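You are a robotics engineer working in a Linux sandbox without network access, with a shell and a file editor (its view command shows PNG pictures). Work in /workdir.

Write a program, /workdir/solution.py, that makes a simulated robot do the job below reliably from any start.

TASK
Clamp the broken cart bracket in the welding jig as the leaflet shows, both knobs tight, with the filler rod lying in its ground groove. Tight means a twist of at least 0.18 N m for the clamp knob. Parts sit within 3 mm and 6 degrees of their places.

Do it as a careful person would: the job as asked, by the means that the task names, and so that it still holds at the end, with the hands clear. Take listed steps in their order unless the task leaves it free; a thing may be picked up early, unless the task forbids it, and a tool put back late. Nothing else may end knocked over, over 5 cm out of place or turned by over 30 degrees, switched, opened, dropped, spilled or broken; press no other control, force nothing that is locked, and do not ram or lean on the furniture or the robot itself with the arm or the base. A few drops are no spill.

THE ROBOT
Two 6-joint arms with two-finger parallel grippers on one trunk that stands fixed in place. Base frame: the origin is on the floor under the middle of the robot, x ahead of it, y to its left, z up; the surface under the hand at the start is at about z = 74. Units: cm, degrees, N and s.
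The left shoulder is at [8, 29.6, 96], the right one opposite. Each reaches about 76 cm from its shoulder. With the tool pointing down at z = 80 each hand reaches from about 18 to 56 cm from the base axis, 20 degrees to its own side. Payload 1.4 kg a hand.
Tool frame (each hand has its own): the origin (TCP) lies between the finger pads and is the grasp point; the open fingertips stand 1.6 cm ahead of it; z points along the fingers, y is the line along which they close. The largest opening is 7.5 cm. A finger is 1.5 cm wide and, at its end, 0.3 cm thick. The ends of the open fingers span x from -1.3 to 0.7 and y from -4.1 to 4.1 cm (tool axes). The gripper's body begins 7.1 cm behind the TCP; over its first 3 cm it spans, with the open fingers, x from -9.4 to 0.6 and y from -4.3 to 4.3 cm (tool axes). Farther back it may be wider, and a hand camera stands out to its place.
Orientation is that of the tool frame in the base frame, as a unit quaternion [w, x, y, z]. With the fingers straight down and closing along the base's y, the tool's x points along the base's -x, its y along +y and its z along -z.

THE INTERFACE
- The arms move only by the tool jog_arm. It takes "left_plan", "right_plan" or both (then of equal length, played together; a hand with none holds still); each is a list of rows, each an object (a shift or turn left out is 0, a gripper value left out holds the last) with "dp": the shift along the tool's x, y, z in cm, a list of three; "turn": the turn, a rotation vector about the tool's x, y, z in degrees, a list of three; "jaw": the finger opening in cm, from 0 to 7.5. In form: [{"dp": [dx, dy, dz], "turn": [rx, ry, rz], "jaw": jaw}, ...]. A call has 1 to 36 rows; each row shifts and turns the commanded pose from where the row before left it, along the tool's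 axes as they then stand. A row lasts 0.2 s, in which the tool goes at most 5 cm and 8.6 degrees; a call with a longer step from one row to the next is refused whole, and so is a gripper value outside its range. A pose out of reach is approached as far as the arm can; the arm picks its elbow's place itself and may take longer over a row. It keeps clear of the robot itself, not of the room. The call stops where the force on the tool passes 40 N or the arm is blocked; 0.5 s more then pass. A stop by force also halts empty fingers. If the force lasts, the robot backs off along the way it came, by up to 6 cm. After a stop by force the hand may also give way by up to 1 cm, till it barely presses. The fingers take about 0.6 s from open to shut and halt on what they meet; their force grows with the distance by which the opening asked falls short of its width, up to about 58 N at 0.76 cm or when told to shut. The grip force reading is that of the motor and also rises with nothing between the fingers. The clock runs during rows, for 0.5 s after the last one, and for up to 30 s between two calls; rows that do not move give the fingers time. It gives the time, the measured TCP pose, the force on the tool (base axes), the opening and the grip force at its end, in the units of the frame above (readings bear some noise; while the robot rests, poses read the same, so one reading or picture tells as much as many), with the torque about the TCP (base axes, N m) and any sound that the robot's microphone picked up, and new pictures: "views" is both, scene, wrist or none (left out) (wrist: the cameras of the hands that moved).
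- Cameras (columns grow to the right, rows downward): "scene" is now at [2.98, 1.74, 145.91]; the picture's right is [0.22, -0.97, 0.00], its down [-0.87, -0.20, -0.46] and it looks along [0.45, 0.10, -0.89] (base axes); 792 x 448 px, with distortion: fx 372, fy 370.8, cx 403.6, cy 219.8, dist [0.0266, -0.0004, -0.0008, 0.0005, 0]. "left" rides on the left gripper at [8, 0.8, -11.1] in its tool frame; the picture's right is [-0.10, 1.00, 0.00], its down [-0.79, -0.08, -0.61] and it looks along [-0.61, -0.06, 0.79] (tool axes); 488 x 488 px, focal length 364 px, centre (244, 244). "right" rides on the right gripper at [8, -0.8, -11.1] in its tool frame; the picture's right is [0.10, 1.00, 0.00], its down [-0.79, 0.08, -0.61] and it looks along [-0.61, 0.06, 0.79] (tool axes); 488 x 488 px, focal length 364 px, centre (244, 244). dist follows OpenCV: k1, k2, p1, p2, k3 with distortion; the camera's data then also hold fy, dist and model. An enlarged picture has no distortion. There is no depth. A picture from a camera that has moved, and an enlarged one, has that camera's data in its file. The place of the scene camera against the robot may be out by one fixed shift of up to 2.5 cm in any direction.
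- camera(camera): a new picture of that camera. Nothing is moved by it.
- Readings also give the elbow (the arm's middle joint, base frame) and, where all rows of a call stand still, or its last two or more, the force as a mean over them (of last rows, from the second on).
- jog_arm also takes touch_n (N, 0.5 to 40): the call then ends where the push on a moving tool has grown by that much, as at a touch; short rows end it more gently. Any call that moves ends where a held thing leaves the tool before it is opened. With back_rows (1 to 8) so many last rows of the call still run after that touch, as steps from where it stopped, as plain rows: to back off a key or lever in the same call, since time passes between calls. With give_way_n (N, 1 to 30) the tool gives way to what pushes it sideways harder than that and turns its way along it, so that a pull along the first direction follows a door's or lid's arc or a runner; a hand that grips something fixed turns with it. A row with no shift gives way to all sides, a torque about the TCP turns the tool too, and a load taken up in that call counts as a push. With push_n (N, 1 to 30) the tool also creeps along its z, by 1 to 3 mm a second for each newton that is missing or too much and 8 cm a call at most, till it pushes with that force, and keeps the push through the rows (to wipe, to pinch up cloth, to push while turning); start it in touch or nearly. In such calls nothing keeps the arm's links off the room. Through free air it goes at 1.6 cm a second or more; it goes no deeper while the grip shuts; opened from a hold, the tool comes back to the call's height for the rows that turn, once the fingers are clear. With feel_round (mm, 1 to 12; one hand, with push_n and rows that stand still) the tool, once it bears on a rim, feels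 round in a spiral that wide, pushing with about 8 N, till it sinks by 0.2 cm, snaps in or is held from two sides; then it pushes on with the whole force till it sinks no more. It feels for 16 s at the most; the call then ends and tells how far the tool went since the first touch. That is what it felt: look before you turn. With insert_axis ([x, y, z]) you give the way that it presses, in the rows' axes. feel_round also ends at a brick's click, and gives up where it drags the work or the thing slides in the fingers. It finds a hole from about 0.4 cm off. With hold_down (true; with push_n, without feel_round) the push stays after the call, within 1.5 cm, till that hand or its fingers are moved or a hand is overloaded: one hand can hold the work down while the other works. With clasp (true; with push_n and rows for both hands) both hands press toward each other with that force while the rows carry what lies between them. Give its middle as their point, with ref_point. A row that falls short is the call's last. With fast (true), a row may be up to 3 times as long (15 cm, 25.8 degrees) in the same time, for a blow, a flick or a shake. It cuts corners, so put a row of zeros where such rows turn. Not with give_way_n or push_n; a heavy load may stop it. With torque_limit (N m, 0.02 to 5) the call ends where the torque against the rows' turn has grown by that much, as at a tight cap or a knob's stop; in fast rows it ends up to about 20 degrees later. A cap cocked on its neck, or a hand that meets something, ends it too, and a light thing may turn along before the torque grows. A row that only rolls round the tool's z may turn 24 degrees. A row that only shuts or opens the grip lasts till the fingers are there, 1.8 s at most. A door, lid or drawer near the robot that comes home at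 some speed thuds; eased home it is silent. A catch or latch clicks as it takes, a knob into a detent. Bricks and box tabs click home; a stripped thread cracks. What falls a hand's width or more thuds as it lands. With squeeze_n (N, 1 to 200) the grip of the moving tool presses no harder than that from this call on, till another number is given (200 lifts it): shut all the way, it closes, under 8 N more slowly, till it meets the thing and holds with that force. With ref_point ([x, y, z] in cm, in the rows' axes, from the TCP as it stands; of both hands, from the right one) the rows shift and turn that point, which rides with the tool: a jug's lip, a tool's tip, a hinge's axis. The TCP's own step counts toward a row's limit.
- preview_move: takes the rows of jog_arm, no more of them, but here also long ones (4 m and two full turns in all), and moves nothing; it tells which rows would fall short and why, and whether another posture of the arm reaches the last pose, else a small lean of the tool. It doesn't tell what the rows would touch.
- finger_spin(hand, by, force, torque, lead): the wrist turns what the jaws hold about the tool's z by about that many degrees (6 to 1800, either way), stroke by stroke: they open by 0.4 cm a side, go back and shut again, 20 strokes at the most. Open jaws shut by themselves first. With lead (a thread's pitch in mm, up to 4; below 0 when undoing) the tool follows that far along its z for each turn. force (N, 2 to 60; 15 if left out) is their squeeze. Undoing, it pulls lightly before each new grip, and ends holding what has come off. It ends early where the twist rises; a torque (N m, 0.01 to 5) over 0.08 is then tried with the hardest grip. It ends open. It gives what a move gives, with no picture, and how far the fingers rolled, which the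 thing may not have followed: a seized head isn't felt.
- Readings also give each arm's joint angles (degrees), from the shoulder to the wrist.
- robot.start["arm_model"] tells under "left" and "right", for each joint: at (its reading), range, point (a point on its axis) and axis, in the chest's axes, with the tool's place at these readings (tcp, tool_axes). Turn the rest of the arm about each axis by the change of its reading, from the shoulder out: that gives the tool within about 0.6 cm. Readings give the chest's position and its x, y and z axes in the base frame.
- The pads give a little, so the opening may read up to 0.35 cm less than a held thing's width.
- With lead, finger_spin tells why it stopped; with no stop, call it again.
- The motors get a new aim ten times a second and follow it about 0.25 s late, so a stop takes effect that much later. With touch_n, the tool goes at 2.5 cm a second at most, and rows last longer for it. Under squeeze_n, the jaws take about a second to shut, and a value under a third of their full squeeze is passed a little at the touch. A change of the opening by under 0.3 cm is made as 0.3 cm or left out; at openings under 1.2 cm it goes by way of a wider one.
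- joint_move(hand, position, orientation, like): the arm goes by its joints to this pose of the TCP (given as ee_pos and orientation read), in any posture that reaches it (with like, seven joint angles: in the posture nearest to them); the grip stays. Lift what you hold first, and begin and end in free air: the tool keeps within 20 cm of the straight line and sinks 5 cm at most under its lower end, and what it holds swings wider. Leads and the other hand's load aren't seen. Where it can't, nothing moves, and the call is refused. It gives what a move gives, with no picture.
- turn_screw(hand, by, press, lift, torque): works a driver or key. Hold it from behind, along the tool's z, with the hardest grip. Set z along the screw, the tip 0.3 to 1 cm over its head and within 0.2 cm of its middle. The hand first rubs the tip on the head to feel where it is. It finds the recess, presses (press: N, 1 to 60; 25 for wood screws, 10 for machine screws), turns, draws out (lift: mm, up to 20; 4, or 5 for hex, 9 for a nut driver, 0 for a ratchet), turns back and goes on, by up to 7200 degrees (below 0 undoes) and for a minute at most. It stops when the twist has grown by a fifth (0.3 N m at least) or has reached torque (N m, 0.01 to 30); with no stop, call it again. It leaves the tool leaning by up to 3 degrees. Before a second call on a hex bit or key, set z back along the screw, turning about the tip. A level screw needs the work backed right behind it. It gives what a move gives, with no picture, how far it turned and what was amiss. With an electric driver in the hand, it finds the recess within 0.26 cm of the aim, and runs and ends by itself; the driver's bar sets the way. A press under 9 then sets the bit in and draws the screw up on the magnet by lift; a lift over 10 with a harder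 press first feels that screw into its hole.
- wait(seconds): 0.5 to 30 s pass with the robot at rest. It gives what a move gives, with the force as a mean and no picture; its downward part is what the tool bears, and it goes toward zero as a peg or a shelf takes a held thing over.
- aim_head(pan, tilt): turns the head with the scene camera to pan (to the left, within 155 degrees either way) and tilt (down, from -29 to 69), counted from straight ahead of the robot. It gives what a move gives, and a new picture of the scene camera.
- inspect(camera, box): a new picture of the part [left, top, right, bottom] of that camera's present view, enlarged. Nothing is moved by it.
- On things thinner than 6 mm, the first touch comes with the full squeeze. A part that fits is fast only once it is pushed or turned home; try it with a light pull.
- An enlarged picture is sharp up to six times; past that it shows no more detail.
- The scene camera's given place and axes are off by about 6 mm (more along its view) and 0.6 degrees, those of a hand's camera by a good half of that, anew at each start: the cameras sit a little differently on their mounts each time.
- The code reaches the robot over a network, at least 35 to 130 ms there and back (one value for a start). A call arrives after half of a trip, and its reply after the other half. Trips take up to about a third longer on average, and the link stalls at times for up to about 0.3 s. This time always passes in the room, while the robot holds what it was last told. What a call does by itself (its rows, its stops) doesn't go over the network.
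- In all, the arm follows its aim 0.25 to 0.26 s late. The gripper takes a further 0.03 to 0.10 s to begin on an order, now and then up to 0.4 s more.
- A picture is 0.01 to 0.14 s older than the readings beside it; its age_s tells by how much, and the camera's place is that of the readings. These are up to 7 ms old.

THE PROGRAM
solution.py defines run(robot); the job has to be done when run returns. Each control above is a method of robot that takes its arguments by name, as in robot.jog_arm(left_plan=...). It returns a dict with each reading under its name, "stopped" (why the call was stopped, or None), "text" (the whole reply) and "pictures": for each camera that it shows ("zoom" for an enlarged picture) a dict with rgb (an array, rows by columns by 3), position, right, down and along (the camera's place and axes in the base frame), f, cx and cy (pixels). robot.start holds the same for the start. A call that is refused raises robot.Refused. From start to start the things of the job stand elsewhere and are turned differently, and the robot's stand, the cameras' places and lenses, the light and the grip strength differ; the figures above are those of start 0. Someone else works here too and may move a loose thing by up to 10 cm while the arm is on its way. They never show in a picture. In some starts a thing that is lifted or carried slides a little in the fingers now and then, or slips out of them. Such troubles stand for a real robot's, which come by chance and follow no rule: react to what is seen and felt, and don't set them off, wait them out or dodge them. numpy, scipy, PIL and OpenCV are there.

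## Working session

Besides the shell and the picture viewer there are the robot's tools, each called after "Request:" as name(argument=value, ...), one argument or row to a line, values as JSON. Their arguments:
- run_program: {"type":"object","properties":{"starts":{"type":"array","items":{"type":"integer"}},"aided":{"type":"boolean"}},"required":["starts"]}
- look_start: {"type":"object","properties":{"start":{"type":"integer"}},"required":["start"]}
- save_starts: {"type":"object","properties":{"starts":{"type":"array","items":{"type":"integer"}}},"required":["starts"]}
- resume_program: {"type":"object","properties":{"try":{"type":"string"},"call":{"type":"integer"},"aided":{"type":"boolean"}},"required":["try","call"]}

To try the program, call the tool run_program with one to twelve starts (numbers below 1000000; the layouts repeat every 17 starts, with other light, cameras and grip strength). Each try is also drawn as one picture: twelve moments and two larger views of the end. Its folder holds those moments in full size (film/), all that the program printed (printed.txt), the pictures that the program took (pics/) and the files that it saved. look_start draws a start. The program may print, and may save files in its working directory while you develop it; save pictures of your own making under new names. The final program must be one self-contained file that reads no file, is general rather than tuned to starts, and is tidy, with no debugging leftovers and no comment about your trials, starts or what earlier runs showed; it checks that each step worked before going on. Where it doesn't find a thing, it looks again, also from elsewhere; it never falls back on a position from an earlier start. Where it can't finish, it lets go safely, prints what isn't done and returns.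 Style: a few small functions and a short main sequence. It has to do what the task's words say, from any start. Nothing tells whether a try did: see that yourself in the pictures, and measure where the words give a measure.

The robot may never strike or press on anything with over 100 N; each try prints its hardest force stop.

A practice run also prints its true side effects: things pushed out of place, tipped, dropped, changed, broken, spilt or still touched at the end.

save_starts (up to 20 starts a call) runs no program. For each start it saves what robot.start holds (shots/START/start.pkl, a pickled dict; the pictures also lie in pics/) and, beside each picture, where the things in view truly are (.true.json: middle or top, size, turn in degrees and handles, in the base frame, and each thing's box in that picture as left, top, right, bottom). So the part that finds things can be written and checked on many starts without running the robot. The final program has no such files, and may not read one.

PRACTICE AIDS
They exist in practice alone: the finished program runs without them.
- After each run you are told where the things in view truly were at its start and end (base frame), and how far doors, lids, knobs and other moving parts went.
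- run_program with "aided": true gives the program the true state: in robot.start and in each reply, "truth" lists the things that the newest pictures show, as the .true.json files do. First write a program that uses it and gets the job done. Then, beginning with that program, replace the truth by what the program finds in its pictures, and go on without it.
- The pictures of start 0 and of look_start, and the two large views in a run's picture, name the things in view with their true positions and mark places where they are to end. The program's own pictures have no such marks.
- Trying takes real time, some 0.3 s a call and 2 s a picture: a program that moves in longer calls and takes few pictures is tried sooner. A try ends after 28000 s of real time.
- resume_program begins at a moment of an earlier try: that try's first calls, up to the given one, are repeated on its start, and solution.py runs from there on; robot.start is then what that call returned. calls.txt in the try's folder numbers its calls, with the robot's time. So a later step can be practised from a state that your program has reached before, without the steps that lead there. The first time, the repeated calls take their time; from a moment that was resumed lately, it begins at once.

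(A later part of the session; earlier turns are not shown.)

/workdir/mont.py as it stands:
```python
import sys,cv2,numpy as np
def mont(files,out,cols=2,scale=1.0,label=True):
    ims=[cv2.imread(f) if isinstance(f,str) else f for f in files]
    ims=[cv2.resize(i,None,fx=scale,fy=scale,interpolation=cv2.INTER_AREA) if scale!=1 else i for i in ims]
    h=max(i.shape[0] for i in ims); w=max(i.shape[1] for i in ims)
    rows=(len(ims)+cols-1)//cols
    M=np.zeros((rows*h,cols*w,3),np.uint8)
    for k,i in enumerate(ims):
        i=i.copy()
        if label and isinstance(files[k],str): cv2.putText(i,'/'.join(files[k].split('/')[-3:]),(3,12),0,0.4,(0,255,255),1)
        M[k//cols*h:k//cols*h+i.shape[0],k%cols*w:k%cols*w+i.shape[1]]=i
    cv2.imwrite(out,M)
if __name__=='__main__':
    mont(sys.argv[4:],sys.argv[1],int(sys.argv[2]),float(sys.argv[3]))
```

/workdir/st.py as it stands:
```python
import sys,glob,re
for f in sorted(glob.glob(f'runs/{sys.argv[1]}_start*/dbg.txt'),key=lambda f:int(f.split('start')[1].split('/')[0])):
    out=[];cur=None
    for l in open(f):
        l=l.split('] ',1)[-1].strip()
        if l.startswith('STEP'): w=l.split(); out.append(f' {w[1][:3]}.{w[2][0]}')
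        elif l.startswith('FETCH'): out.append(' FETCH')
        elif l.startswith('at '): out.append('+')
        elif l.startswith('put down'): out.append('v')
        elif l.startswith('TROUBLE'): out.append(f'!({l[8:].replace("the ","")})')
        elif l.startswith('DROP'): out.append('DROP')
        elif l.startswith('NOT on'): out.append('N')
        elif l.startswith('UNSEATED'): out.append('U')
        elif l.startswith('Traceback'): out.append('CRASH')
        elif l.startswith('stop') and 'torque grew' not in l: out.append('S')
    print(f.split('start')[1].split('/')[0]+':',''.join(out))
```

Request:
run_program(
  starts=[272,273,274,275,278,281,282,285,286,287,288,295],
)

```text
start 272: the program ran to its end; ended at 1128 s after 730 calls; force stops 0; side effects: none; picture: runs/043_start272/film.png
truly, at the start (base frame, cm): backing block middle [31.6, 0.7, 75.0], turned 177.0 degrees; heel bar middle [41.0, -15.5, 75.4], turned -175.0 degrees; locating pin middle [37.2, 23.4, 77.2], turned -73.0 degrees; locating pin middle [38.6, 19.2, 77.2], turned -73.0 degrees; round bracket half middle [57.0, 23.3, 75.0], turned 96.0 degrees; square bracket half middle [63.2, -30.6, 75.0], turned -112.0 degrees; clamp strap middle [37.5, 41.2, 74.5], turned 102.0 degrees; clamp strap middle [24.4, 6.3, 74.5], turned -57.0 degrees; filler rod middle [39.8, -21.3, 75.6], turned -73.0 degrees; clamp knob middle [37.1, -29.0, 75.1], turned 79.0 degrees; clamp knob middle [56.5, -7.3, 75.1], turned -80.0 degrees; drink holder middle [27.5, -48.8, 76.8], turned -90.0 degrees; console lid middle [36.5, -44.5, 75.2], turned -90.0 degrees; pin block middle [37.9, 21.3, 75.1], turned -73.0 degrees; ball cup middle [44.5, -40.5, 75.1], turned -90.0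 degrees; ball cup middle [44.5, -47.1, 75.1], turned -90.0 degrees
truly, at the end (base frame, cm): backing block middle [42.5, 2.0, 75.4], turned -90.0 degrees; heel bar middle [48.3, 2.0, 77.0], turned -90.0 degrees; locating pin middle [42.5, -6.5, 77.1], turned -90.0 degrees; locating pin middle [42.5, 10.5, 77.1], turned -90.0 degrees; round bracket half middle [42.5, 7.4, 77.4], turned -90.0 degrees; square bracket half middle [42.6, -3.5, 77.4], turned -90.0 degrees; clamp strap middle [45.4, -2.2, 78.9], turned -90.0 degrees; clamp strap middle [45.4, 6.2, 78.9], turned -90.0 degrees; filler rod middle [42.6, 2.0, 78.2], turned -90.0 degrees; clamp knob middle [45.8, 6.2, 80.5], turned 8.0 degrees; clamp knob middle [45.6, -2.1, 80.5], turned 141.0 degrees; drink holder middle [27.5, -48.8, 76.8], turned -90.0 degrees; pin block middle [37.9, 21.3, 75.1], turned -73.0 degrees; console lid middle [36.5, -44.5, 75.2], turned -90.0 degrees; rod rest middle [39.8, -21.3, 74.8], turned -73.0 degrees; ball cup middle [44.5, -40.5, 75.1], turned -90.0 degrees
Done.

start 273: the program ran to its end; ended at 1063 s after 690 calls; force stops 0; side effects: none; picture: runs/043_start273/film.png
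truly, at the start (base frame, cm): backing block middle [34.5, 41.8, 75.0], turned -57.0 degrees; heel bar middle [52.0, -17.2, 75.4], turned -43.0 degrees; locating pin middle [56.5, 28.5, 77.2], turned -111.0 degrees; locating pin middle [54.9, 24.4, 77.2], turned -111.0 degrees; round bracket half middle [32.9, 23.3, 75.0], turned 16.0 degrees; square bracket half middle [59.5, 2.6, 75.0], turned -96.0 degrees; clamp strap middle [47.7, 44.7, 74.5], turned -135.0 degrees; filler rod middle [36.2, -10.2, 75.6], turned -77.0 degrees; clamp knob middle [30.1, 10.0, 75.1], turned 69.0 degrees; clamp knob middle [40.2, -18.6, 75.1], turned -177.0 degrees; rod rest middle [36.2, -10.2, 74.8], turned -77.0 degrees; pin block middle [55.7, 26.4, 75.1], turned -111.0 degrees
truly, at the end (base frame, cm): backing block middle [47.4, 6.9, 75.4], turned -90.0 degrees; heel bar middle [53.3, 7.0, 77.0], turned -90.0 degrees; locating pin middle [47.5, 15.5, 77.1], turned 90.0 degrees; locating pin middle [47.5, -1.5, 77.1], turned 90.0 degrees; round bracket half middle [47.5, 12.4, 77.4], turned -90.0 degrees; square bracket half middle [47.6, 1.4, 77.4], turned -90.0 degrees; clamp strap middle [50.4, 11.2, 78.9], turned -90.0 degrees; clamp strap middle [50.4, 2.8, 78.9], turned 90.0 degrees; filler rod middle [47.8, 7.0, 78.2], turned -90.0 degrees; clamp knob middle [50.8, 11.2, 80.5], turned 0.0 degrees; clamp knob middle [50.7, 2.9, 80.5], turned 82.0 degrees; drink holder middle [32.5, -43.8, 76.8], turned -90.0 degrees; console lid middle [41.5, -39.5, 75.2], turned -90.0 degrees; stem cap middle [31.5, -55.5, 74.7], turned -90.0 degrees; rod rest middle [36.2, -10.2, 74.8], turned -77.0 degrees; ball cup middle [49.5, -35.5, 75.1], turned -90.0 degrees
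Done.

start 274: the program ran to its end; ended at 993 s after 668 calls; force stops 0; side effects: none; picture: runs/043_start274/film.png
truly, at the start (base frame, cm): backing block middle [31.5, 19.5, 75.0], turned 156.0 degrees; heel bar middle [31.5, -31.7, 75.4], turned 99.0 degrees; locating pin middle [54.7, 28.1, 77.2], turned -105.0 degrees; locating pin middle [53.6, 23.9, 77.2], turned -105.0 degrees; round bracket half middle [33.5, 5.9, 75.0], turned -162.0 degrees; square bracket half middle [59.1, -25.6, 75.0], turned -135.0 degrees; clamp strap middle [36.7, 34.3, 74.5], turned 101.0 degrees; clamp strap middle [73.3, 22.4, 74.5], turned -75.0 degrees; filler rod middle [36.8, -13.9, 75.6], turned -93.0 degrees; clamp knob middle [41.6, -20.1, 75.1], turned -123.0 degrees; clamp knob middle [30.7, -4.6, 75.1], turned -19.0 degrees; rod rest middle [36.8, -13.9, 74.8], turned -93.0 degrees; pin block middle [54.1, 26.0, 75.1], turned -105.0 degrees
truly, at the end (base frame, cm): backing block middle [47.5, -3.0, 75.4], turned 90.0 degrees; heel bar middle [53.3, -3.1, 77.0], turned -90.0 degrees; locating pin middle [47.5, -11.5, 77.1], turned 90.0 degrees; locating pin middle [47.5, 5.5, 77.1], turned 89.0 degrees; round bracket half middle [47.6, 2.4, 77.4], turned -89.0 degrees; square bracket half middle [47.6, -8.5, 77.4], turned -90.0 degrees; clamp strap middle [50.4, 1.2, 78.9], turned -90.0 degrees; clamp strap middle [50.4, -7.3, 78.9], turned -90.0 degrees; filler rod middle [47.5, -3.0, 78.3], turned -90.0 degrees; clamp knob middle [50.6, 1.3, 80.5], turned 135.0 degrees; clamp knob middle [50.6, -7.3, 80.5], turned -148.0 degrees; drink holder middle [32.5, -53.8, 76.8], turned -90.0 degrees; rod rest middle [36.8, -13.9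, 74.8], turned -93.0 degrees; console lid middle [41.5, -49.5, 75.2], turned -90.0 degrees; ball cup middle [49.5, -45.5, 75.1], turned -90.0 degrees
Done.

start 275: the program ran to its end; ended at 585 s after 449 calls; force stops 0; side effects: none; picture: runs/043_start275/film.png
truly, at the start (base frame, cm): backing block middle [28.0, 4.4, 75.0], turned -136.0 degrees; heel bar middle [56.5, -40.3, 75.4], turned 148.0 degrees; locating pin middle [52.2, 13.6, 77.2], turned -98.0 degrees; locating pin middle [51.6, 9.2, 77.2], turned -98.0 degrees; round bracket half middle [43.4, 25.3, 75.0], turned 110.0 degrees; square bracket half middle [41.1, -31.0, 75.0], turned -55.0 degrees; clamp strap middle [31.8, 26.8, 74.5], turned -150.0 degrees; clamp strap middle [35.5, 2.0, 74.5], turned -175.0 degrees; filler rod middle [30.4, -16.0, 75.6], turned -84.0 degrees; clamp knob middle [53.7, -4.7, 75.1], turned 156.0 degrees; clamp knob middle [21.1, -20.9, 75.1], turned 58.0 degrees; drink holder middle [27.5, -58.8, 76.8], turned -90.0 degrees; console lid middle [36.5, -54.5, 75.2], turned -90.0 degrees; ball cup middle [44.5, -50.5, 75.1], turned -90.0 degrees; ball cup middle [44.5, -57.1, 75.1], turned -90.0 degrees; golf ball middle [52.5, -50.7, 77.0], turned -90.0 degrees
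truly, at the end (base frame, cm): backing block middle [42.4, -8.0, 75.4], turned 90.0 degrees; heel bar middle [48.3, -8.0, 77.0], turned -90.0 degrees; locating pin middle [42.5, -16.4, 77.1], turned 94.0 degrees; locating pin middle [42.5, 0.5, 77.1], turned 90.0 degrees; round bracket half middle [42.5, -2.5, 77.4], turned -90.0 degrees; square bracket half middle [42.5, -13.4, 77.4], turned -90.0 degrees; clamp strap middle [45.4, -3.7, 78.9], turned -91.0 degrees; clamp strap middle [35.5, 2.0, 74.5], turned -175.0 degrees; filler rod middle [30.4, -16.0, 75.6], turned -84.0 degrees; clamp knob middle [53.7, -4.7, 75.1], turned 156.0 degrees; clamp knob middle [21.1, -20.9, 75.1], turned 58.0 degrees; rod rest middle [30.4, -16.0, 74.8], turned -84.0 degrees; drink holder middle [27.5, -58.8, 76.8], turned -90.0 degrees; console lid middle [36.5, -54.5, 75.2], turned -90.0 degrees; ball cup middle [44.5, -50.5, 75.1], turned -90.0 degrees
Not done (the strap is out of reach): strap, knob, knob, rod

start 278: the program ran to its end; ended at 1064 s after 713 calls; force stops 0; side effects: none; picture: runs/043_start278/film.png
truly, at the start (base frame, cm): backing block middle [39.9, 23.0, 75.0], turned -91.0 degrees; heel bar middle [55.5, -23.6, 75.4], turned 105.0 degrees; locating pin middle [51.7, 16.1, 77.2], turned -104.0 degrees; locating pin middle [50.6, 11.8, 77.2], turned -104.0 degrees; round bracket half middle [52.1, 38.1, 75.0], turned -153.0 degrees; square bracket half middle [45.1, -40.6, 75.0], turned 52.0 degrees; clamp strap middle [55.5, 1.6, 74.5], turned 85.0 degrees; clamp strap middle [32.2, 7.4, 74.5], turned 5.0 degrees; filler rod middle [29.1, -24.7, 75.6], turned -126.0 degrees; clamp knob middle [27.7, -2.8, 75.1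], turned -72.0 degrees; clamp knob middle [55.7, -6.6, 75.1], turned 178.0 degrees; rod rest middle [29.1, -24.7, 74.8], turned -126.0 degrees; pin block middle [51.2, 14.0, 75.1], turned -104.0 degrees
truly, at the end (base frame, cm): backing block middle [42.4, -8.0, 75.4], turned -90.0 degrees; heel bar middle [48.3, -8.0, 77.0], turned -90.0 degrees; locating pin middle [42.5, -16.6, 77.1], turned 90.0 degrees; locating pin middle [42.5, 0.4, 77.1], turned 90.0 degrees; round bracket half middle [42.6, -2.7, 77.4], turned -90.0 degrees; square bracket half middle [42.5, -13.6, 77.4], turned -90.0 degrees; clamp strap middle [45.4, -12.3, 78.9], turned -90.0 degrees; clamp strap middle [45.4, -3.9, 78.9], turned -90.0 degrees; filler rod middle [42.5, -8.1, 78.3], turned -90.0 degrees; clamp knob middle [45.6, -3.9, 80.5], turned -160.0 degrees; clamp knob middle [45.8, -12.1, 80.5], turned 59.0 degrees; rod rest middle [29.1, -24.7, 74.8], turned -126.0 degrees; drink holder middle [27.5, -58.8, 76.8], turned -90.0 degrees; console lid middle [36.5, -54.5, 75.2], turned -90.0 degrees; ball cup middle [44.5, -50.5, 75.1], turned -90.0 degrees
Done.

start 281: the program ran to its end; ended at 1026 s after 669 calls; force stops 0; side effects: none; picture: runs/043_start281/film.png
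truly, at the start (base frame, cm): backing block middle [54.7, -2.6, 75.0], turned 31.0 degrees; heel bar middle [52.5, -41.4, 75.4], turned -21.0 degrees; locating pin middle [42.8, 17.4, 77.2], turned -66.0 degrees; locating pin middle [44.6, 13.4, 77.2], turned -66.0 degrees; round bracket half middle [33.6, 24.2, 75.0], turned -3.0 degrees; square bracket half middle [28.9, -36.1, 75.0], turned 160.0 degrees; clamp strap middle [64.3, 17.1, 74.5], turned -14.0 degrees; clamp strap middle [28.9, 13.4, 74.5], turned -153.0 degrees; filler rod middle [40.3, -32.9, 75.6], turned -59.0 degrees; clamp knob middle [26.2, -15.9, 75.1], turned 27.0 degrees; clamp knob middle [45.4, -26.2, 75.1], turned -98.0 degrees; rod rest middle [40.3, -32.9, 74.8], turned -59.0 degrees; pin block middle [43.7, 15.4, 75.1], turned -66.0 degrees
truly, at the end (base frame, cm): backing block middle [42.5, -8.1, 75.4], turned 90.0 degrees; heel bar middle [48.3, -8.0, 77.0], turned 90.0 degrees; locating pin middle [42.5, 0.5, 77.1], turned -90.0 degrees; locating pin middle [42.5, -16.5, 77.1], turned -90.0 degrees; round bracket half middle [42.5, -2.6, 77.4], turned -90.0 degrees; square bracket half middle [42.6, -13.5, 77.4], turned -91.0 degrees; clamp strap middle [45.4, -12.2, 78.9], turned -90.0 degrees; clamp strap middle [45.4, -3.8, 78.9], turned -91.0 degrees; filler rod middle [42.4, -8.0, 78.3], turned -90.0 degrees; clamp knob middle [45.7, -3.9, 80.5], turned -70.0 degrees; clamp knob middle [45.6, -12.1, 80.5], turned 145.0 degrees; rod rest middle [40.3, -32.9, 74.8], turned -59.0 degrees; drink holder middle [27.5, -58.8, 76.8], turned -90.0 degrees; pin block middle [43.6, 15.4, 75.1], turned -66.0 degrees; console lid middle [36.5, -54.5, 75.2], turned -90.0 degrees
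Done.

start 282: the program ran to its end; ended at 1042 s after 720 calls; force stops 0; side effects: none; picture: runs/043_start282/film.png
truly, at the start (base frame, cm): backing block middle [31.6, 8.5, 75.0], turned 62.0 degrees; heel bar middle [68.2, -35.8, 75.4], turned 81.0 degrees; locating pin middle [55.8, 24.7, 77.2], turned -103.0 degrees; locating pin middle [54.8, 20.5, 77.2], turned -103.0 degrees; round bracket half middle [32.9, 24.5, 75.0], turned 105.0 degrees; square bracket half middle [53.7, -29.7, 75.0], turned 59.0 degrees; clamp strap middle [44.8, 41.3, 74.5], turned -96.0 degrees; clamp strap middle [53.7, 14.6, 74.5], turned -84.0 degrees; filler rod middle [35.3, -15.5, 75.6], turned -68.0 degrees; clamp knob middle [35.8, -7.6, 75.1], turned 141.0 degrees; clamp knob middle [42.8, -33.2, 75.1], turned -99.0 degrees; drink holder middle [32.5, -53.8, 76.8], turned -90.0 degrees; console lid middle [41.5, -49.5, 75.2], turned -90.0 degrees; ball cup middle [49.5, -45.5, 75.1], turned -90.0 degrees; ball cup middle [49.5, -52.1, 75.1], turned -90.0 degrees; stem cap middle [31.5, -65.5, 74.7], turned -90.0 degrees
truly, at the end (base frame, cm): backing block middle [47.5, -3.0, 75.4], turned -90.0 degrees; heel bar middle [53.3, -3.1, 77.0], turned -90.0 degrees; locating pin middle [47.5, 5.4, 77.1], turned 91.0 degrees; locating pin middle [47.5, -11.6, 77.1], turned 90.0 degrees; round bracket half middle [47.4, 2.3, 77.4], turned -90.0 degrees; square bracket half middle [47.6, -8.6, 77.4], turned -90.0 degrees; clamp strap middle [50.4, 1.2, 78.9], turned -90.0 degrees; clamp strap middle [50.4, -7.3, 78.9], turned -90.0 degrees; filler rod middle [47.5, -3.1, 78.3], turned -90.0 degrees; clamp knob middle [50.7, 1.3,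 80.5], turned 75.0 degrees; clamp knob middle [50.6, -7.2, 80.5], turned 150.0 degrees; rod rest middle [35.3, -15.5, 74.8], turned -68.0 degrees; drink holder middle [32.5, -53.8, 76.8], turned -90.0 degrees; console lid middle [41.5, -49.5, 75.2], turned -90.0 degrees; ball cup middle [49.5, -45.5, 75.1], turned -90.0 degrees
Done.

start 285: the program ran to its end; ended at 1071 s after 720 calls; force stops 0; side effects: none; picture: runs/043_start285/film.png
truly, at the start (base frame, cm): backing block middle [36.0, 11.6, 75.0], turned -6.0 degrees; heel bar middle [55.7, -26.7, 75.4], turned 36.0 degrees; locating pin middle [64.2, 24.6, 77.2], turned -91.0 degrees; locating pin middle [64.1, 20.2, 77.2], turned -91.0 degrees; round bracket half middle [52.8, 35.7, 75.0], turned 85.0 degrees; square bracket half middle [41.9, -22.7, 75.0], turned 15.0 degrees; clamp strap middle [46.4, 23.4, 74.5], turned 26.0 degrees; clamp strap middle [37.3, 21.3, 74.5], turned -59.0 degrees; filler rod middle [42.4, -12.5, 75.6], turned -54.0 degrees; clamp knob middle [75.7, -21.6, 75.1], turned 129.0 degrees; clamp knob middle [39.7, 2.5, 75.1], turned -84.0 degrees; drink holder middle [37.5, -48.8, 76.8], turned -90.0 degrees; console lid middle [46.5, -44.5, 75.2], turned -90.0 degrees; stem cap middle [36.5, -60.5, 74.7], turned -90.0 degrees; ball cup middle [54.5, -40.5, 75.1], turned -90.0 degrees; ball cup middle [54.5, -47.1, 75.1], turned -90.0 degrees
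truly, at the end (base frame, cm): backing block middle [52.5, 2.0, 75.4], turned 90.0 degrees; heel bar middle [58.3, 2.0, 77.0], turned -90.0 degrees; locating pin middle [52.5, -6.4, 77.1], turned -91.0 degrees; locating pin middle [52.5, 10.5, 77.1], turned -91.0 degrees; round bracket half middle [52.6, 7.5, 77.4], turned -90.0 degrees; square bracket half middle [52.5, -3.4, 77.4], turned -90.0 degrees; clamp strap middle [55.3, -2.2, 78.9], turned -91.0 degrees; clamp strap middle [55.4, 6.2, 78.9], turned -91.0 degrees; filler rod middle [52.6, 2.1, 78.3], turned -90.0 degrees; clamp knob middle [55.8, -2.2, 80.5], turned -7.0 degrees; clamp knob middle [55.6, 6.2, 80.5], turned 156.0 degrees; drink holder middle [37.5, -48.8, 76.8], turned -90.0 degrees; console lid middle [46.5, -44.5, 75.2], turned -90.0 degrees; rod rest middle [42.3, -12.5, 74.8], turned -54.0 degrees
Done.

start 286: the program ran to its end; ended at 1026 s after 685 calls; force stops 0; side effects: none; picture: runs/043_start286/film.png
truly, at the start (base frame, cm): backing block middle [58.1, 13.4, 75.0], turned -37.0 degrees; heel bar middle [57.2, -38.7, 75.4], turned 91.0 degrees; locating pin middle [54.4, 22.3, 77.2], turned -101.0 degrees; round bracket half middle [39.9, 11.9, 75.0], turned 130.0 degrees; square bracket half middle [50.8, -28.1, 75.0], turned -105.0 degrees; clamp strap middle [44.5, 23.2, 74.5], turned -145.0 degrees; clamp strap middle [32.9, 25.4, 74.5], turned -29.0 degrees; filler rod middle [35.8, -12.9, 75.6], turned -59.0 degrees; clamp knob middle [46.6, -42.8, 75.1], turned 67.0 degrees; clamp knob middle [31.2, -35.7, 75.1], turned 71.0 degrees; rod rest middle [35.8, -12.9, 74.8], turned -59.0 degrees; pin block middle [54.8, 24.4, 75.1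], turned -101.0 degrees
truly, at the end (base frame, cm): backing block middle [47.5, -8.0, 75.4], turned -89.0 degrees; heel bar middle [53.3, -8.0, 77.0], turned -90.0 degrees; locating pin middle [47.5, -16.6, 77.1], turned 90.0 degrees; locating pin middle [47.5, 0.5, 77.1], turned 90.0 degrees; round bracket half middle [47.4, -2.6, 77.4], turned -91.0 degrees; square bracket half middle [47.6, -13.5, 77.4], turned -90.0 degrees; clamp strap middle [50.4, -12.3, 78.9], turned -90.0 degrees; clamp strap middle [50.3, -3.9, 78.9], turned -90.0 degrees; filler rod middle [47.4, -8.1, 78.3], turned -90.0 degrees; clamp knob middle [50.8, -12.2, 80.5], turned 2.0 degrees; clamp knob middle [50.8, -3.8, 80.5], turned -5.0 degrees; rod rest middle [35.8, -12.9, 74.8], turned -59.0 degrees; drink holder middle [32.5, -58.8, 76.8], turned -90.0 degrees; console lid middle [41.5, -54.5, 75.2], turned -90.0 degrees
Done.

start 287: the program ran to its end; ended at 998 s after 675 calls; force stops 0; side effects: none; picture: runs/043_start287/film.png
truly, at the start (base frame, cm): backing block middle [37.3, 20.6, 75.0], turned -6.0 degrees; heel bar middle [28.1, -33.4, 75.4], turned 13.0 degrees; locating pin middle [58.6, 19.6, 77.2], turned -70.0 degrees; round bracket half middle [28.9, -1.4, 75.0], turned -77.0 degrees; square bracket half middle [28.5, -43.7, 75.0], turned -166.0 degrees; clamp strap middle [29.8, 10.1, 74.5], turned -171.0 degrees; clamp strap middle [43.2, 11.0, 74.5], turned -59.0 degrees; filler rod middle [26.6, -19.5, 75.6], turned -68.0 degrees; clamp knob middle [29.9, -11.7, 75.1], turned 1.0 degrees; clamp knob middle [51.8, -34.0, 75.1], turned 97.0 degrees; rod rest middle [26.6, -19.5, 74.8], turned -68.0 degrees; pin block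 middle [57.8, 21.7, 75.1], turned -70.0 degrees
truly, at the end (base frame, cm): backing block middle [42.5, -8.0, 75.4], turned 90.0 degrees; heel bar middle [48.3, -8.1, 77.0], turned 90.0 degrees; locating pin middle [42.5, -16.6, 77.1], turned -90.0 degrees; locating pin middle [42.5, 0.4, 77.1], turned -91.0 degrees; round bracket half middle [42.4, -2.7, 77.4], turned -91.0 degrees; square bracket half middle [42.5, -13.6, 77.4], turned -90.0 degrees; clamp strap middle [45.4, -3.9, 78.9], turned -90.0 degrees; clamp strap middle [45.4, -12.2, 78.9], turned -89.0 degrees; filler rod middle [42.5, -8.1, 78.2], turned -90.0 degrees; clamp knob middle [45.7, -3.9, 80.5], turned -89.0 degrees; clamp knob middle [45.8, -12.2, 80.5], turned 9.0 degrees; rod rest middle [26.6, -19.5, 74.8], turned -68.0 degrees; drink holder middle [27.5, -58.8, 76.8], turned -90.0 degrees; console lid middle [36.5, -54.5, 75.2], turned -90.0 degrees; ball cup middle [44.5, -50.5, 75.1], turned -90.0 degrees
Done.

start 288: the program ran to its end; ended at 1006 s after 699 calls; force stops 0; side effects: none; picture: runs/043_start288/film.png
truly, at the start (base frame, cm): backing block middle [62.2, 33.4, 75.0], turned -42.0 degrees; heel bar middle [44.9, -30.6, 75.4], turned -59.0 degrees; locating pin middle [49.5, 36.6, 77.2], turned -125.0 degrees; locating pin middle [47.0, 32.9, 77.2], turned -125.0 degrees; round bracket half middle [28.0, 8.4, 75.0], turned -170.0 degrees; square bracket half middle [35.6, -29.5, 75.0], turned -94.0 degrees; clamp strap middle [29.9, 35.7, 74.5], turned 125.0 degrees; clamp strap middle [40.9, 20.5, 74.5], turned -56.0 degrees; filler rod middle [39.0, -17.8, 75.6], turned -120.0 degrees; clamp knob middle [51.7, -16.3, 75.1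], turned 27.0 degrees; clamp knob middle [32.0, -5.5, 75.1], turned 125.0 degrees; drink holder middle [27.5, -48.8, 76.8], turned -90.0 degrees; console lid middle [36.5, -44.5, 75.2], turned -90.0 degrees; ball cup middle [44.5, -40.5, 75.1], turned -90.0 degrees; ball cup middle [44.5, -47.1, 75.1], turned -90.0 degrees; golf ball middle [52.5, -40.7, 77.0], turned -90.0 degrees
truly, at the end (base frame, cm): backing block middle [42.5, 1.9, 75.4], turned 90.0 degrees; heel bar middle [48.3, 2.0, 77.0], turned 90.0 degrees; locating pin middle [42.6, 10.5, 77.1], turned 89.0 degrees; locating pin middle [42.5, -6.5, 77.1], turned 90.0 degrees; round bracket half middle [42.6, 7.5, 77.4], turned -91.0 degrees; square bracket half middle [42.5, -3.5, 77.4], turned -90.0 degrees; clamp strap middle [45.4, -2.2, 78.9], turned -91.0 degrees; clamp strap middle [45.4, 6.2, 78.9], turned -91.0 degrees; filler rod middle [42.5, 2.0, 78.2], turned -91.0 degrees; clamp knob middle [45.7, -2.3, 80.5], turned -75.0 degrees; clamp knob middle [45.8, 6.2, 80.5], turned 8.0 degrees; drink holder middle [27.5, -48.8, 76.8], turned -90.0 degrees; console lid middle [36.5, -44.5, 75.2], turned -90.0 degrees; rod rest middle [39.0, -17.8, 74.8], turned -120.0 degrees; ball cup middle [44.5, -40.5, 75.1], turned -90.0 degrees; pin block middle [48.1, 34.7, 75.1], turned -124.0 degrees
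Done.

start 295: the program ran to its end; ended at 1005 s after 674 calls; force stops 0; side effects: none; picture: runs/043_start295/film.png
truly, at the start (base frame, cm): backing block middle [39.9, 23.0, 75.0], turned -91.0 degrees; heel bar middle [55.5, -23.6, 75.4], turned 105.0 degrees; locating pin middle [51.7, 16.1, 77.2], turned -104.0 degrees; locating pin middle [50.6, 11.9, 77.2], turned -104.0 degrees; round bracket half middle [52.1, 38.1, 75.0], turned -152.0 degrees; square bracket half middle [45.1, -40.6, 75.0], turned 52.0 degrees; clamp strap middle [55.5, 1.6, 74.5], turned 85.0 degrees; clamp strap middle [32.2, 7.4, 74.5], turned 5.0 degrees; filler rod middle [29.1, -24.7, 75.6], turned -126.0 degrees; clamp knob middle [27.7, -2.7, 75.1], turned -72.0 degrees; clamp knob middle [55.7, -6.6, 75.1], turned 178.0 degrees; rod rest middle [29.1, -24.7, 74.8], turned -126.0 degrees; pin block middle [51.1, 14.0, 75.1], turned -104.0 degrees; weld set-up leaflet middle [72.7, 2.3, 87.3], turned -85.0 degrees
truly, at the end (base frame, cm): backing block middle [42.5, -8.1, 75.4], turned -90.0 degrees; heel bar middle [48.3, -8.0, 77.0], turned -90.0 degrees; locating pin middle [42.6, -16.5, 77.1], turned 89.0 degrees; locating pin middle [42.5, 0.5, 77.1], turned 90.0 degrees; round bracket half middle [42.6, -2.6, 77.4], turned -90.0 degrees; square bracket half middle [42.6, -13.4, 77.4], turned -91.0 degrees; clamp strap middle [45.4, -12.2, 78.9], turned -90.0 degrees; clamp strap middle [45.4, -3.8, 78.9], turned -90.0 degrees; filler rod middle [42.5, -8.0, 78.3], turned -90.0 degrees; clamp knob middle [45.6, -3.7, 80.5], turned 142.0 degrees; clamp knob middle [45.7, -12.1, 80.5], turned 73.0 degrees; rod rest middle [29.1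, -24.7, 74.8], turned -126.0 degrees; drink holder middle [27.5, -58.8, 76.8], turned -90.0 degrees; console lid middle [36.5, -54.5, 75.2], turned -90.0 degrees; ball cup middle [44.5, -50.5, 75.1], turned -90.0 degrees
Done.
```

```bash
cd /workdir && python3 st.py 043 && tail -60 runs/043_start275/dbg.txt | cut -c1-220; ls runs/043_start275 | tail -30; cat dev.py dbg.py
```

```text
272:  blo.l+ pin.l+ pin.l+ hee.r+ rou.l+ squ.rv squ.rSDROP!(a part slipped out of fingers) squ.r+ str.l+ str.lv str.r+ kno.r!(knob is not where it was) kno.r+ kno.l+ rod.r+
273:  blo.l+ pin.l+ pin.l+ hee.l+ rou.l+ squ.r+ str.l+ str.lSDROP!(a part slipped out of fingers) str.lv str.r+ kno.l+ kno.r+ rod.l+
274:  blo.r+ pin.l++ pin.l+ hee.r+ rou.r+ squ.r+ str.lv str.r+ str.l+ kno.r+ kno.r+ rod.r+
275:  blo.r+ pin.lv pin.r+ pin.l+ hee.r+ rou.l+ squ.r+ str.l+!(strap is out of reach)!(strap is out of reach)!(strap is out of reach)!(strap is out of reach)
278:  blo.l+ pin.l+ pin.l+ hee.r+ rou.lv rou.r+ squ.r+ str.r+++ str.lv str.r+ kno.r+ kno.r+ rod.r+
281:  blo.l+ pin.r+ pin.l+ hee.r+ rou.l+ squ.r+ str.l+ str.lv str.r+ kno.r+ kno.r+ rod.r+
282:  blo.r+ pin.lv pin.r+ pin.l+ hee.rv hee.r+ rou.l+ squ.r+ str.l+ str.l+ kno.l+ kno.r+ rod.r+
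285:  blo.l+ pin.l+ pin.l+ hee.rv hee.l+ rou.l+ squ.r+ str.l+ str.lv str.r+ kno.l+ pus.r kno.rv kno.r+ rod.r+
286:  blo.l+ pin.l++ pin.l+ hee.r+ rou.l+ squ.r+ str.l!(strap is not where it was) str.l+ str.lv str.r+ kno.r+ kno.r+ rod.r+
287:  blo.lSDROP!(a part slipped out of fingers) blo.r+ pin.l++ pin.l+ hee.r+ rou.l+ squ.r+ str.l+ str.r+ kno.r+ kno.r+ rod.r+
288:  blo.lv blo.l+ pin.l+ pin.l+ hee.r+ rou.l++ squ.r+ str.l++ str.lv str.r+ kno.r+ kno.r+ rod.r+
295:  blo.l+ pin.l+ pin.l+ hee.r+ rou.lv rou.l+ squ.r+ str.r+ str.lv str.r+ kno.r+ kno.r+ rod.r+
[321 482s]       sink 0.96 [-0.01 -0.   -0.    0.13 -0.04 -0.71] [-0.7  1.  -1. ] [-0.06  0.06  0.02]
[322 483s]       at [-0.05  0.09 -0.15  0.06  0.03 -0.39]
[323 485s]       sink 0.53 [ 0.01  0.    0.   -0.04  0.03 -0.54] [ 0.  -0.5 -0.1] [ 0.01  0.01 -0.02]
[324 486s]       sink 0.53 [-0.01 -0.   -0.    0.01 -0.08 -0.56] [-0.4  0.2 -0.3] [-0.02 -0.02 -0.03]
[325 487s]       sink 0.53 [ 0.01  0.    0.   -0.02  0.04 -0.52] [ 0.6 -0.1 -0.7] [ 0.    0.01 -0.01]
[326 488s]       sink 0.53 [-0.01 -0.   -0.    0.02 -0.06 -0.56] [-0.2  0.1  0.1] [ 0.01 -0.01 -0.01]
[327 490s]       sink 0.53 [ 0.01  0.    0.    0.05  0.05 -0.49] [-1.1  0.2 -0.3] [-0.05  0.02  0.  ]
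[328 491s]       sink 0.53 [ 0.4   0.07  0.02 -0.08  0.04 -0.28] [-0.1 -1.1  4.9] [0.02 0.02 0.02]
[329 492s]       down [ 0.22  0.08 -0.23 -0.01  0.02  0.14]
[331 495s]    travel right [ 22. -32. 107.  25.  36.  -0.] risk 0.00 3 cruise 107.00
[337 505s] SEATED square 0.63 [ 0.33  1.85 -0.09 -0.04  0.08  0.06] d062 d063 d064
[343 526s] STEP strap left 0.82 [ 33.3   26.2   75.89 -59.77  30.     0.  ] [47.41 -3.76 80.32 -0.22 30.   -0.  ] twist 0.00 [0.82 0.   1.9 ] 3.96
[343 526s]    travel left [ 33.3   26.2   79.69 -59.77  30.     0.  ] risk 0.56 3 cruise 85.33
[346 530s]    locate strap 0.65 [ 0.55  0.29 -0.3  -0.17 -0.09  0.48] d065
[348 532s]    locate strap 0.53 [ 0.34  0.27  0.2  -0.03  0.24  0.12] d066
[350 534s]    gripped 2.06 2.16 2.16 [ 0.07  0.04  0.14 -0.02  0.02  0.02] [-0.2 -0.2  2.3]
[351 535s]    travel left [47.38 -3.76 84.64 -0.22 30.04 -0.  ] risk 0.00 3 cruise 85.14
[355 542s]    measure 0.70 slid [ 0.93 -0.91 -0.59 -0.18 -0.05  0.3 ] hand [ 0.09 -0.52  0.27 -0.   -0.25 -0.05] d067 d068
[355 543s]       miss [ 0.73  1.6  -0.06 -0.12  0.14 -2.1 ] 0.18
[357 545s]       miss [-0.22  0.5   0.01 -0.13  0.16  0.11] 0.21
[359 547s]       miss [-0.18  0.04  0.12  0.14  0.08  0.37] 0.17
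[361 549s]       miss [ 0.16 -0.2   0.13  0.04  0.1   0.06] 0.11
[363 552s]       miss [ 0.   -0.17  0.    0.06 -0.02  0.06] 0.07
[364 553s]       sink 1.04 [-0.22  0.   -0.06 -0.01 -0.   -0.81] [-0.6  0.  -0.7] [-0.03  0.02 -0.02]
[365 555s]       at [-0.25 -0.18  0.03 -0.06 -0.04 -0.43]
[366 556s]       sink 0.49 [-0.   -0.   -0.   -0.    0.01 -0.44] [-0.3  0.7 -0.3] [0.04 0.02 0.02]
[367 557s]       sink 0.49 [ 0.   -0.   -0.    0.02  0.   -0.44] [ 0.3  0.1 -0.5] [0.01 0.05 0.03]
[368 558s]       sink 0.49 [-0.   -0.    0.   -0.02  0.   -0.46] [-0.9 -0.2  2.4] [-0.05 -0.1   0.  ]
[369 559s]       down [-0.29  0.09 -0.11 -0.04 -0.01  0.07]
[371 562s]    travel left [ 22.  32. 107. -25.  36.   0.] risk 0.00 3 cruise 107.00
[377 569s] SEATED strap 0.78 [-0.74 -0.51 -0.36  0.07 -0.01  0.02] d069 d070 d071
[383 585s]    travel left [30.71  2.54 87.3  -8.07 15.   -0.  ] risk 0.03 3 cruise 87.30
[384 585s]    travel left [30.71  2.54 87.3  -8.07 15.   -0.  ] risk 0.03 3 cruise 87.30
[388 591s]    travel left [ 35.89   7.37  87.3  -78.07  15.     0.  ] risk 0.00 3 cruise 87.30
[389 591s]    travel left [ 35.89   7.37  87.3  -78.07  15.     0.  ] risk 0.00 3 cruise 87.30
[392 596s]    travel left [ 22.  32. 107. -25.  36.   0.] risk 0.00 3 cruise 107.00
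[395 614s]    examined strap [36.75  1.25 75.  ] 1.08 [36.43  1.77 74.01] [-0.01  0.03  1.  ] -1.62 24 d072 d073 d074
[395 628s] TROUBLE the strap is out of reach
[401 653s]    travel left [30.71  2.54 87.3  -8.07 15.   -0.  ] risk 0.00 3 cruise 87.30
[402 654s]    travel left [30.71  2.54 87.3  -8.07 15.   -0.  ] risk 0.00 3 cruise 87.30
[406 659s]    travel left [ 35.89   7.37  87.3  -78.07  15.     0.  ] risk 0.00 3 cruise 87.30
[407 659s]    travel left [ 35.89   7.37  87.3  -78.07  15.     0.  ] risk 0.00 3 cruise 87.30
[410 663s]    travel left [ 22.  32. 107. -25.  36.   0.] risk 0.00 3 cruise 107.00
[413 674s]    examined strap [36.75  1.25 75.  ] 1.08 [36.44  1.77 74.01] [-0.01  0.03  1.  ] -1.62 24 d075 d076 d077
[413 683s] TROUBLE the strap is out of reach
[419 703s]    travel left [30.71  2.54 87.3  -8.07 15.   -0.  ] risk 0.00 3 cruise 87.30
[420 703s]    travel left [30.71  2.54 87.3  -8.07 15.   -0.  ] risk 0.00 3 cruise 87.30
[424 708s]    travel left [ 35.89   7.37  87.3  -78.07  15.     0.  ] risk 0.00 3 cruise 87.30
[425 708s]    travel left [ 35.89   7.37  87.3  -78.07  15.     0.  ] risk 0.00 3 cruise 87.30
[428 713s]    travel left [ 22.  32. 107. -25.  36.   0.] risk 0.00 3 cruise 107.00
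[431 723s]    examined strap [36.75  1.25 75.  ] 1.08 [36.43  1.79 74.02] [-0.01  0.03  1.  ] -1.61 25 d078 d079 d080
[431 731s] TROUBLE the strap is out of reach
[437 753s]    travel left [30.71  2.54 87.3  -8.07 15.   -0.  ] risk 0.00 3 cruise 87.30
[438 754s]    travel left [30.71  2.54 87.3  -8.07 15.   -0.  ] risk 0.00 3 cruise 87.30
[442 757s]    travel left [ 35.89   7.37  87.3  -78.07  15.     0.  ] risk 0.00 3 cruise 87.30
[443 758s]    travel left [ 35.89   7.37  87.3  -78.07  15.     0.  ] risk 0.00 3 cruise 87.30
[446 762s]    travel left [ 22.  32. 107. -25.  36.   0.] risk 0.00 3 cruise 107.00
[449 771s]    examined strap [36.75  1.25 75.  ] 1.08 [36.43  1.78 74.02] [-0.01  0.03  1.  ] -1.63 24 d081 d082 d083
[449 776s] TROUBLE the strap is out of reach
[449 776s] spent {'camera': (89, 62), 'jog_arm': (194, 297), 'aim_head': (1, 1), 'inspect': (88, 102), 'preview_move': (77, 28)}
snap_0079_seated.pkl
snap_0086_plan.pkl
snap_0130_examine.pkl
snap_0130_plan.pkl
snap_0142_measure.pkl
snap_0159_seated.pkl
snap_0166_plan.pkl
snap_0180_measure.pkl
snap_0199_seated.pkl
snap_0206_plan.pkl
snap_0219_measure.pkl
snap_0240_seated.pkl
snap_0247_plan.pkl
snap_0260_measure.pkl
snap_0284_seated.pkl
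snap_0291_plan.pkl
snap_0303_measure.pkl
snap_0335_seated.pkl
snap_0342_plan.pkl
snap_0354_measure.pkl
snap_0375_seated.pkl
snap_0382_plan.pkl
snap_0396_examine.pkl
snap_0400_plan.pkl
snap_0414_examine.pkl
snap_0418_plan.pkl
snap_0432_examine.pkl
snap_0436_plan.pkl
snap_0450_examine.pkl
solution.py
import pickle,glob,cv2,os,json,time,numpy as np
from mont import mont
np.set_printoptions(precision=2,suppress=True,linewidth=170)
def DBG(*a,**k): pass
def logged(f): return f
for _f in sorted(glob.glob('/workdir/src/[a-y]_*.py')): exec(compile(open(_f).read(),_f,'exec'))
def load(run,rgb=True):
    L=pickle.load(open(f'runs/{run}/log.pkl','rb'))
    files={}
    for f in sorted(glob.glob(f'runs/{run}/pics/*.png'),key=lambda f:int(os.path.basename(f).split('_')[0])):
        files.setdefault(f.split('_')[-1][:-4],[]).append(f)
    for e in L:
        if not isinstance(e[2],dict): continue
        for c,p in e[2].get('pictures',{}).items():
            p['file']=files[c].pop(0)
            if rgb: p['rgb']=cv2.imread(p['file'])[:,:,::-1].copy()
    return L
def picfile(f): return {**json.load(open(f+'.json')),'rgb':cv2.imread(f+'.png')[:,:,::-1]}
NAME={'backing block':'block','heel bar':'heel','locating pin':'pin','round bracket half':'round','square bracket half':'square','clamp strap':'strap','filler rod':'rod','clamp knob':'knob','pin block':'pin block','rod rest':'rod rest'}
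def true_pose(t):
    k=NAME[t['name']]; T=flat(*t['centre'][:2],t['foot_top_z'][0],t['yaw']+90+{'square':180,'knob':-18}.get(k,0))
    return k,T@pose({'round':[0,3.14,0],'square':[0,3.06,0],'strap':[0.36,0,0]}.get(k,[0,0,0]))
def draw(view,shapes,scale=2,others=None,crop=None):
    im=cv2.resize(np.clip(view.image[:,:,::-1]*1.3,0,255).astype(np.uint8),None,fx=scale,fy=scale,interpolation=cv2.INTER_CUBIC)
    for i,s in enumerate(shapes):
        o=sum([x for x in shapes if x is not s],others or Shape())
        uv=view.pixels(view.visible(s,o)[:,:3])
        for p in (uv+0.5)*scale-0.5: cv2.circle(im,tuple((p*16).round().astype(int).tolist()),8,[(0,255,0),(0,255,255),(255,0,255),(255,255,0)][i%4],-1,cv2.LINE_AA,4)
    if crop is not None:
        c=(view.pixels(np.array(crop[0]))*scale).astype(int); r=int(crop[1]*view.scale(crop[0])*scale)
        im=cv2.getRectSubPix(im,(2*r,2*r),tuple(map(float,c)))
    return im
def plot(series,out='v/a.png',w=1300,h=170):
    ims=[]
    for ys in series:
        im=np.full((h,w,3),255,np.uint8); lo=min(np.min(y) for y in ys); hi=max(np.max(y) for y in ys)+1e-9
        for y,c in zip(ys,[(255,0,0),(0,0,255),(0,150,0),(0,0,0)]):
            p=np.c_[np.linspace(50,w-5,len(y)),h-8-(np.array(y)-lo)/(hi-lo)*(h-16)].astype(np.int32)
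            cv2.polylines(im,[p],False,c,1,cv2.LINE_AA)
            for q in p: cv2.circle(im,tuple(q.tolist()),2,c,-1)
        cv2.putText(im,f'{hi:.2f}',(0,14),0,.45,0); cv2.putText(im,f'{lo:.2f}',(0,h-4),0,.45,0); im[-1]=0; ims.append(im)
    cv2.imwrite(out,np.vstack(ims))
def SNAP(*a,**k): pass
class Replay:
    Refused=RuntimeError
    def __init__(s,L,n): s.L=L; s.n=n; s.start=L[0][2]
    def __getattr__(s,name):
        def g(**k):
            if name=='preview_move': return {'text':''}
            while s.L[s.n][0]=='preview_move': s.n+=1
            e=s.L[s.n]; s.n+=1; assert e[0]==name,(e[0],name)
            for p in e[2].get('pictures',{}).values(): p['rgb']=cv2.imread(p['file'])[:,:,::-1].copy()
            return e[2]
        return g
_LOGS={}
def snap(path):
    run=path.split('/')[1]
    if run not in _LOGS: _LOGS[run]=load(run,False)
    robot=Replay(_LOGS[run],int(os.path.basename(path).split('_')[1]))
    class U(pickle.Unpickler):
        def persistent_load(s,i): return robot if i=='robot' else globals()[i[6:]] if i.startswith('class:') else SHAPES[i[6:]] if i.startswith('shape:') else None
        def find_class(s,m,n): return globals()[n] if n in ('Bench','Arm','Thing','View','Shape','Overview') else super().find_class(m,n)
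    out=U(open(path,'rb')).load()
    for a in out[0].arms: a.lens['rgb']=np.zeros((488,488,3),np.uint8)
    return out
import pickle, time, os, traceback
np.set_printoptions(precision=2, suppress=True, linewidth=200)
_N = [0]; _OUT = []; _ROBOT = [None]; _T0 = time.time()
def _draw(view, shapes, scale=1.5):
    im=cv2.resize(np.clip(view.image[:,:,::-1]*1.3,0,255).astype(np.uint8),None,fx=scale,fy=scale,interpolation=cv2.INTER_CUBIC)
    for i,s in enumerate(shapes):
        uv=view.pixels(view.visible(s,sum([x for x in shapes if x is not s],Shape()))[:,:3])
        for p in (uv+0.5)*scale-0.5: cv2.circle(im,tuple((p*16).round().astype(int).tolist()),8,[(0,255,0),(0,255,255),(255,0,255),(255,255,0)][i%4],-1,cv2.LINE_AA,4)
    return im
def DBG(*a, view=None, views=(), shapes=()):
    r=_ROBOT[0]
    line=f'[{len(r.log)-1} {time.time()-_T0:.0f}s] '+' '.join(f'{x:.2f}' if isinstance(x,(float,np.floating)) else str(x) for x in a)
    for v in ([view] if view is not None else views):
        _N[0]+=1; cv2.imwrite(f'd{_N[0]:03d}.jpg',_draw(v,shapes),[1,88]); line+=f' d{_N[0]:03d}'
    _OUT.append(line)
class Log:
    def __init__(s,robot):
        s.r=robot; s.Refused=robot.Refused; s.start=robot.start; s.log=[('start',{},s.strip(robot.start))]; s.spent={}; s.truth={}
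    def strip(s,r):
        return {k:({c:{a:b for a,b in p.items() if a!='rgb'} for c,p in v.items()} if k=='pictures' else v) for k,v in r.items()}
    def __getattr__(s,n):
        f=getattr(s.r,n)
        def g(**k):
            t=time.time(); r=f(**k); s.log.append((n,k,s.strip(r))); e=s.spent.setdefault(n,[0,0]); e[0]+=1; e[1]+=time.time()-t
            if r.get('stopped'): DBG('   stop',n,r['stopped'])
            return r
        return g
def logged(f):
    def run(robot):
        robot=_ROBOT[0]=Log(robot)
        try: f(robot)
        except Exception: DBG(traceback.format_exc()); print(traceback.format_exc()[-600:])
        finally:
            DBG('spent',{k:(v[0],round(v[1])) for k,v in robot.spent.items()})
            pickle.dump(robot.log,open('log.pkl','wb')); open('dbg.txt','w').write('\n'.join(_OUT)+'\n')
    return run
class _P(pickle.Pickler):
    def persistent_id(s,o):
        if isinstance(o,Log): return 'robot'
        if isinstance(o,type) and globals().get(o.__name__) is o and o.__module__==_P.__module__: return 'class:'+o.__name__
        if isinstance(o,Shape):
            for k,v in SHAPES.items():
                if v is o: return 'shape:'+k
        if isinstance(o,np.ndarray) and o.size>100000 and not (s.big and o.shape[:2]==CELLS.shape[:2]): return 'big'
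        if isinstance(o,list) and o and isinstance(o[0],np.ndarray) and o[0].size>100000: return 'big'
def SNAP(tag,*objects,big=False):
    n=len(_ROBOT[0].log)
    with open(f'snap_{n:04d}_{tag}.pkl','wb') as f:
        p=_P(f); p.big=big; p.dump(objects)
```

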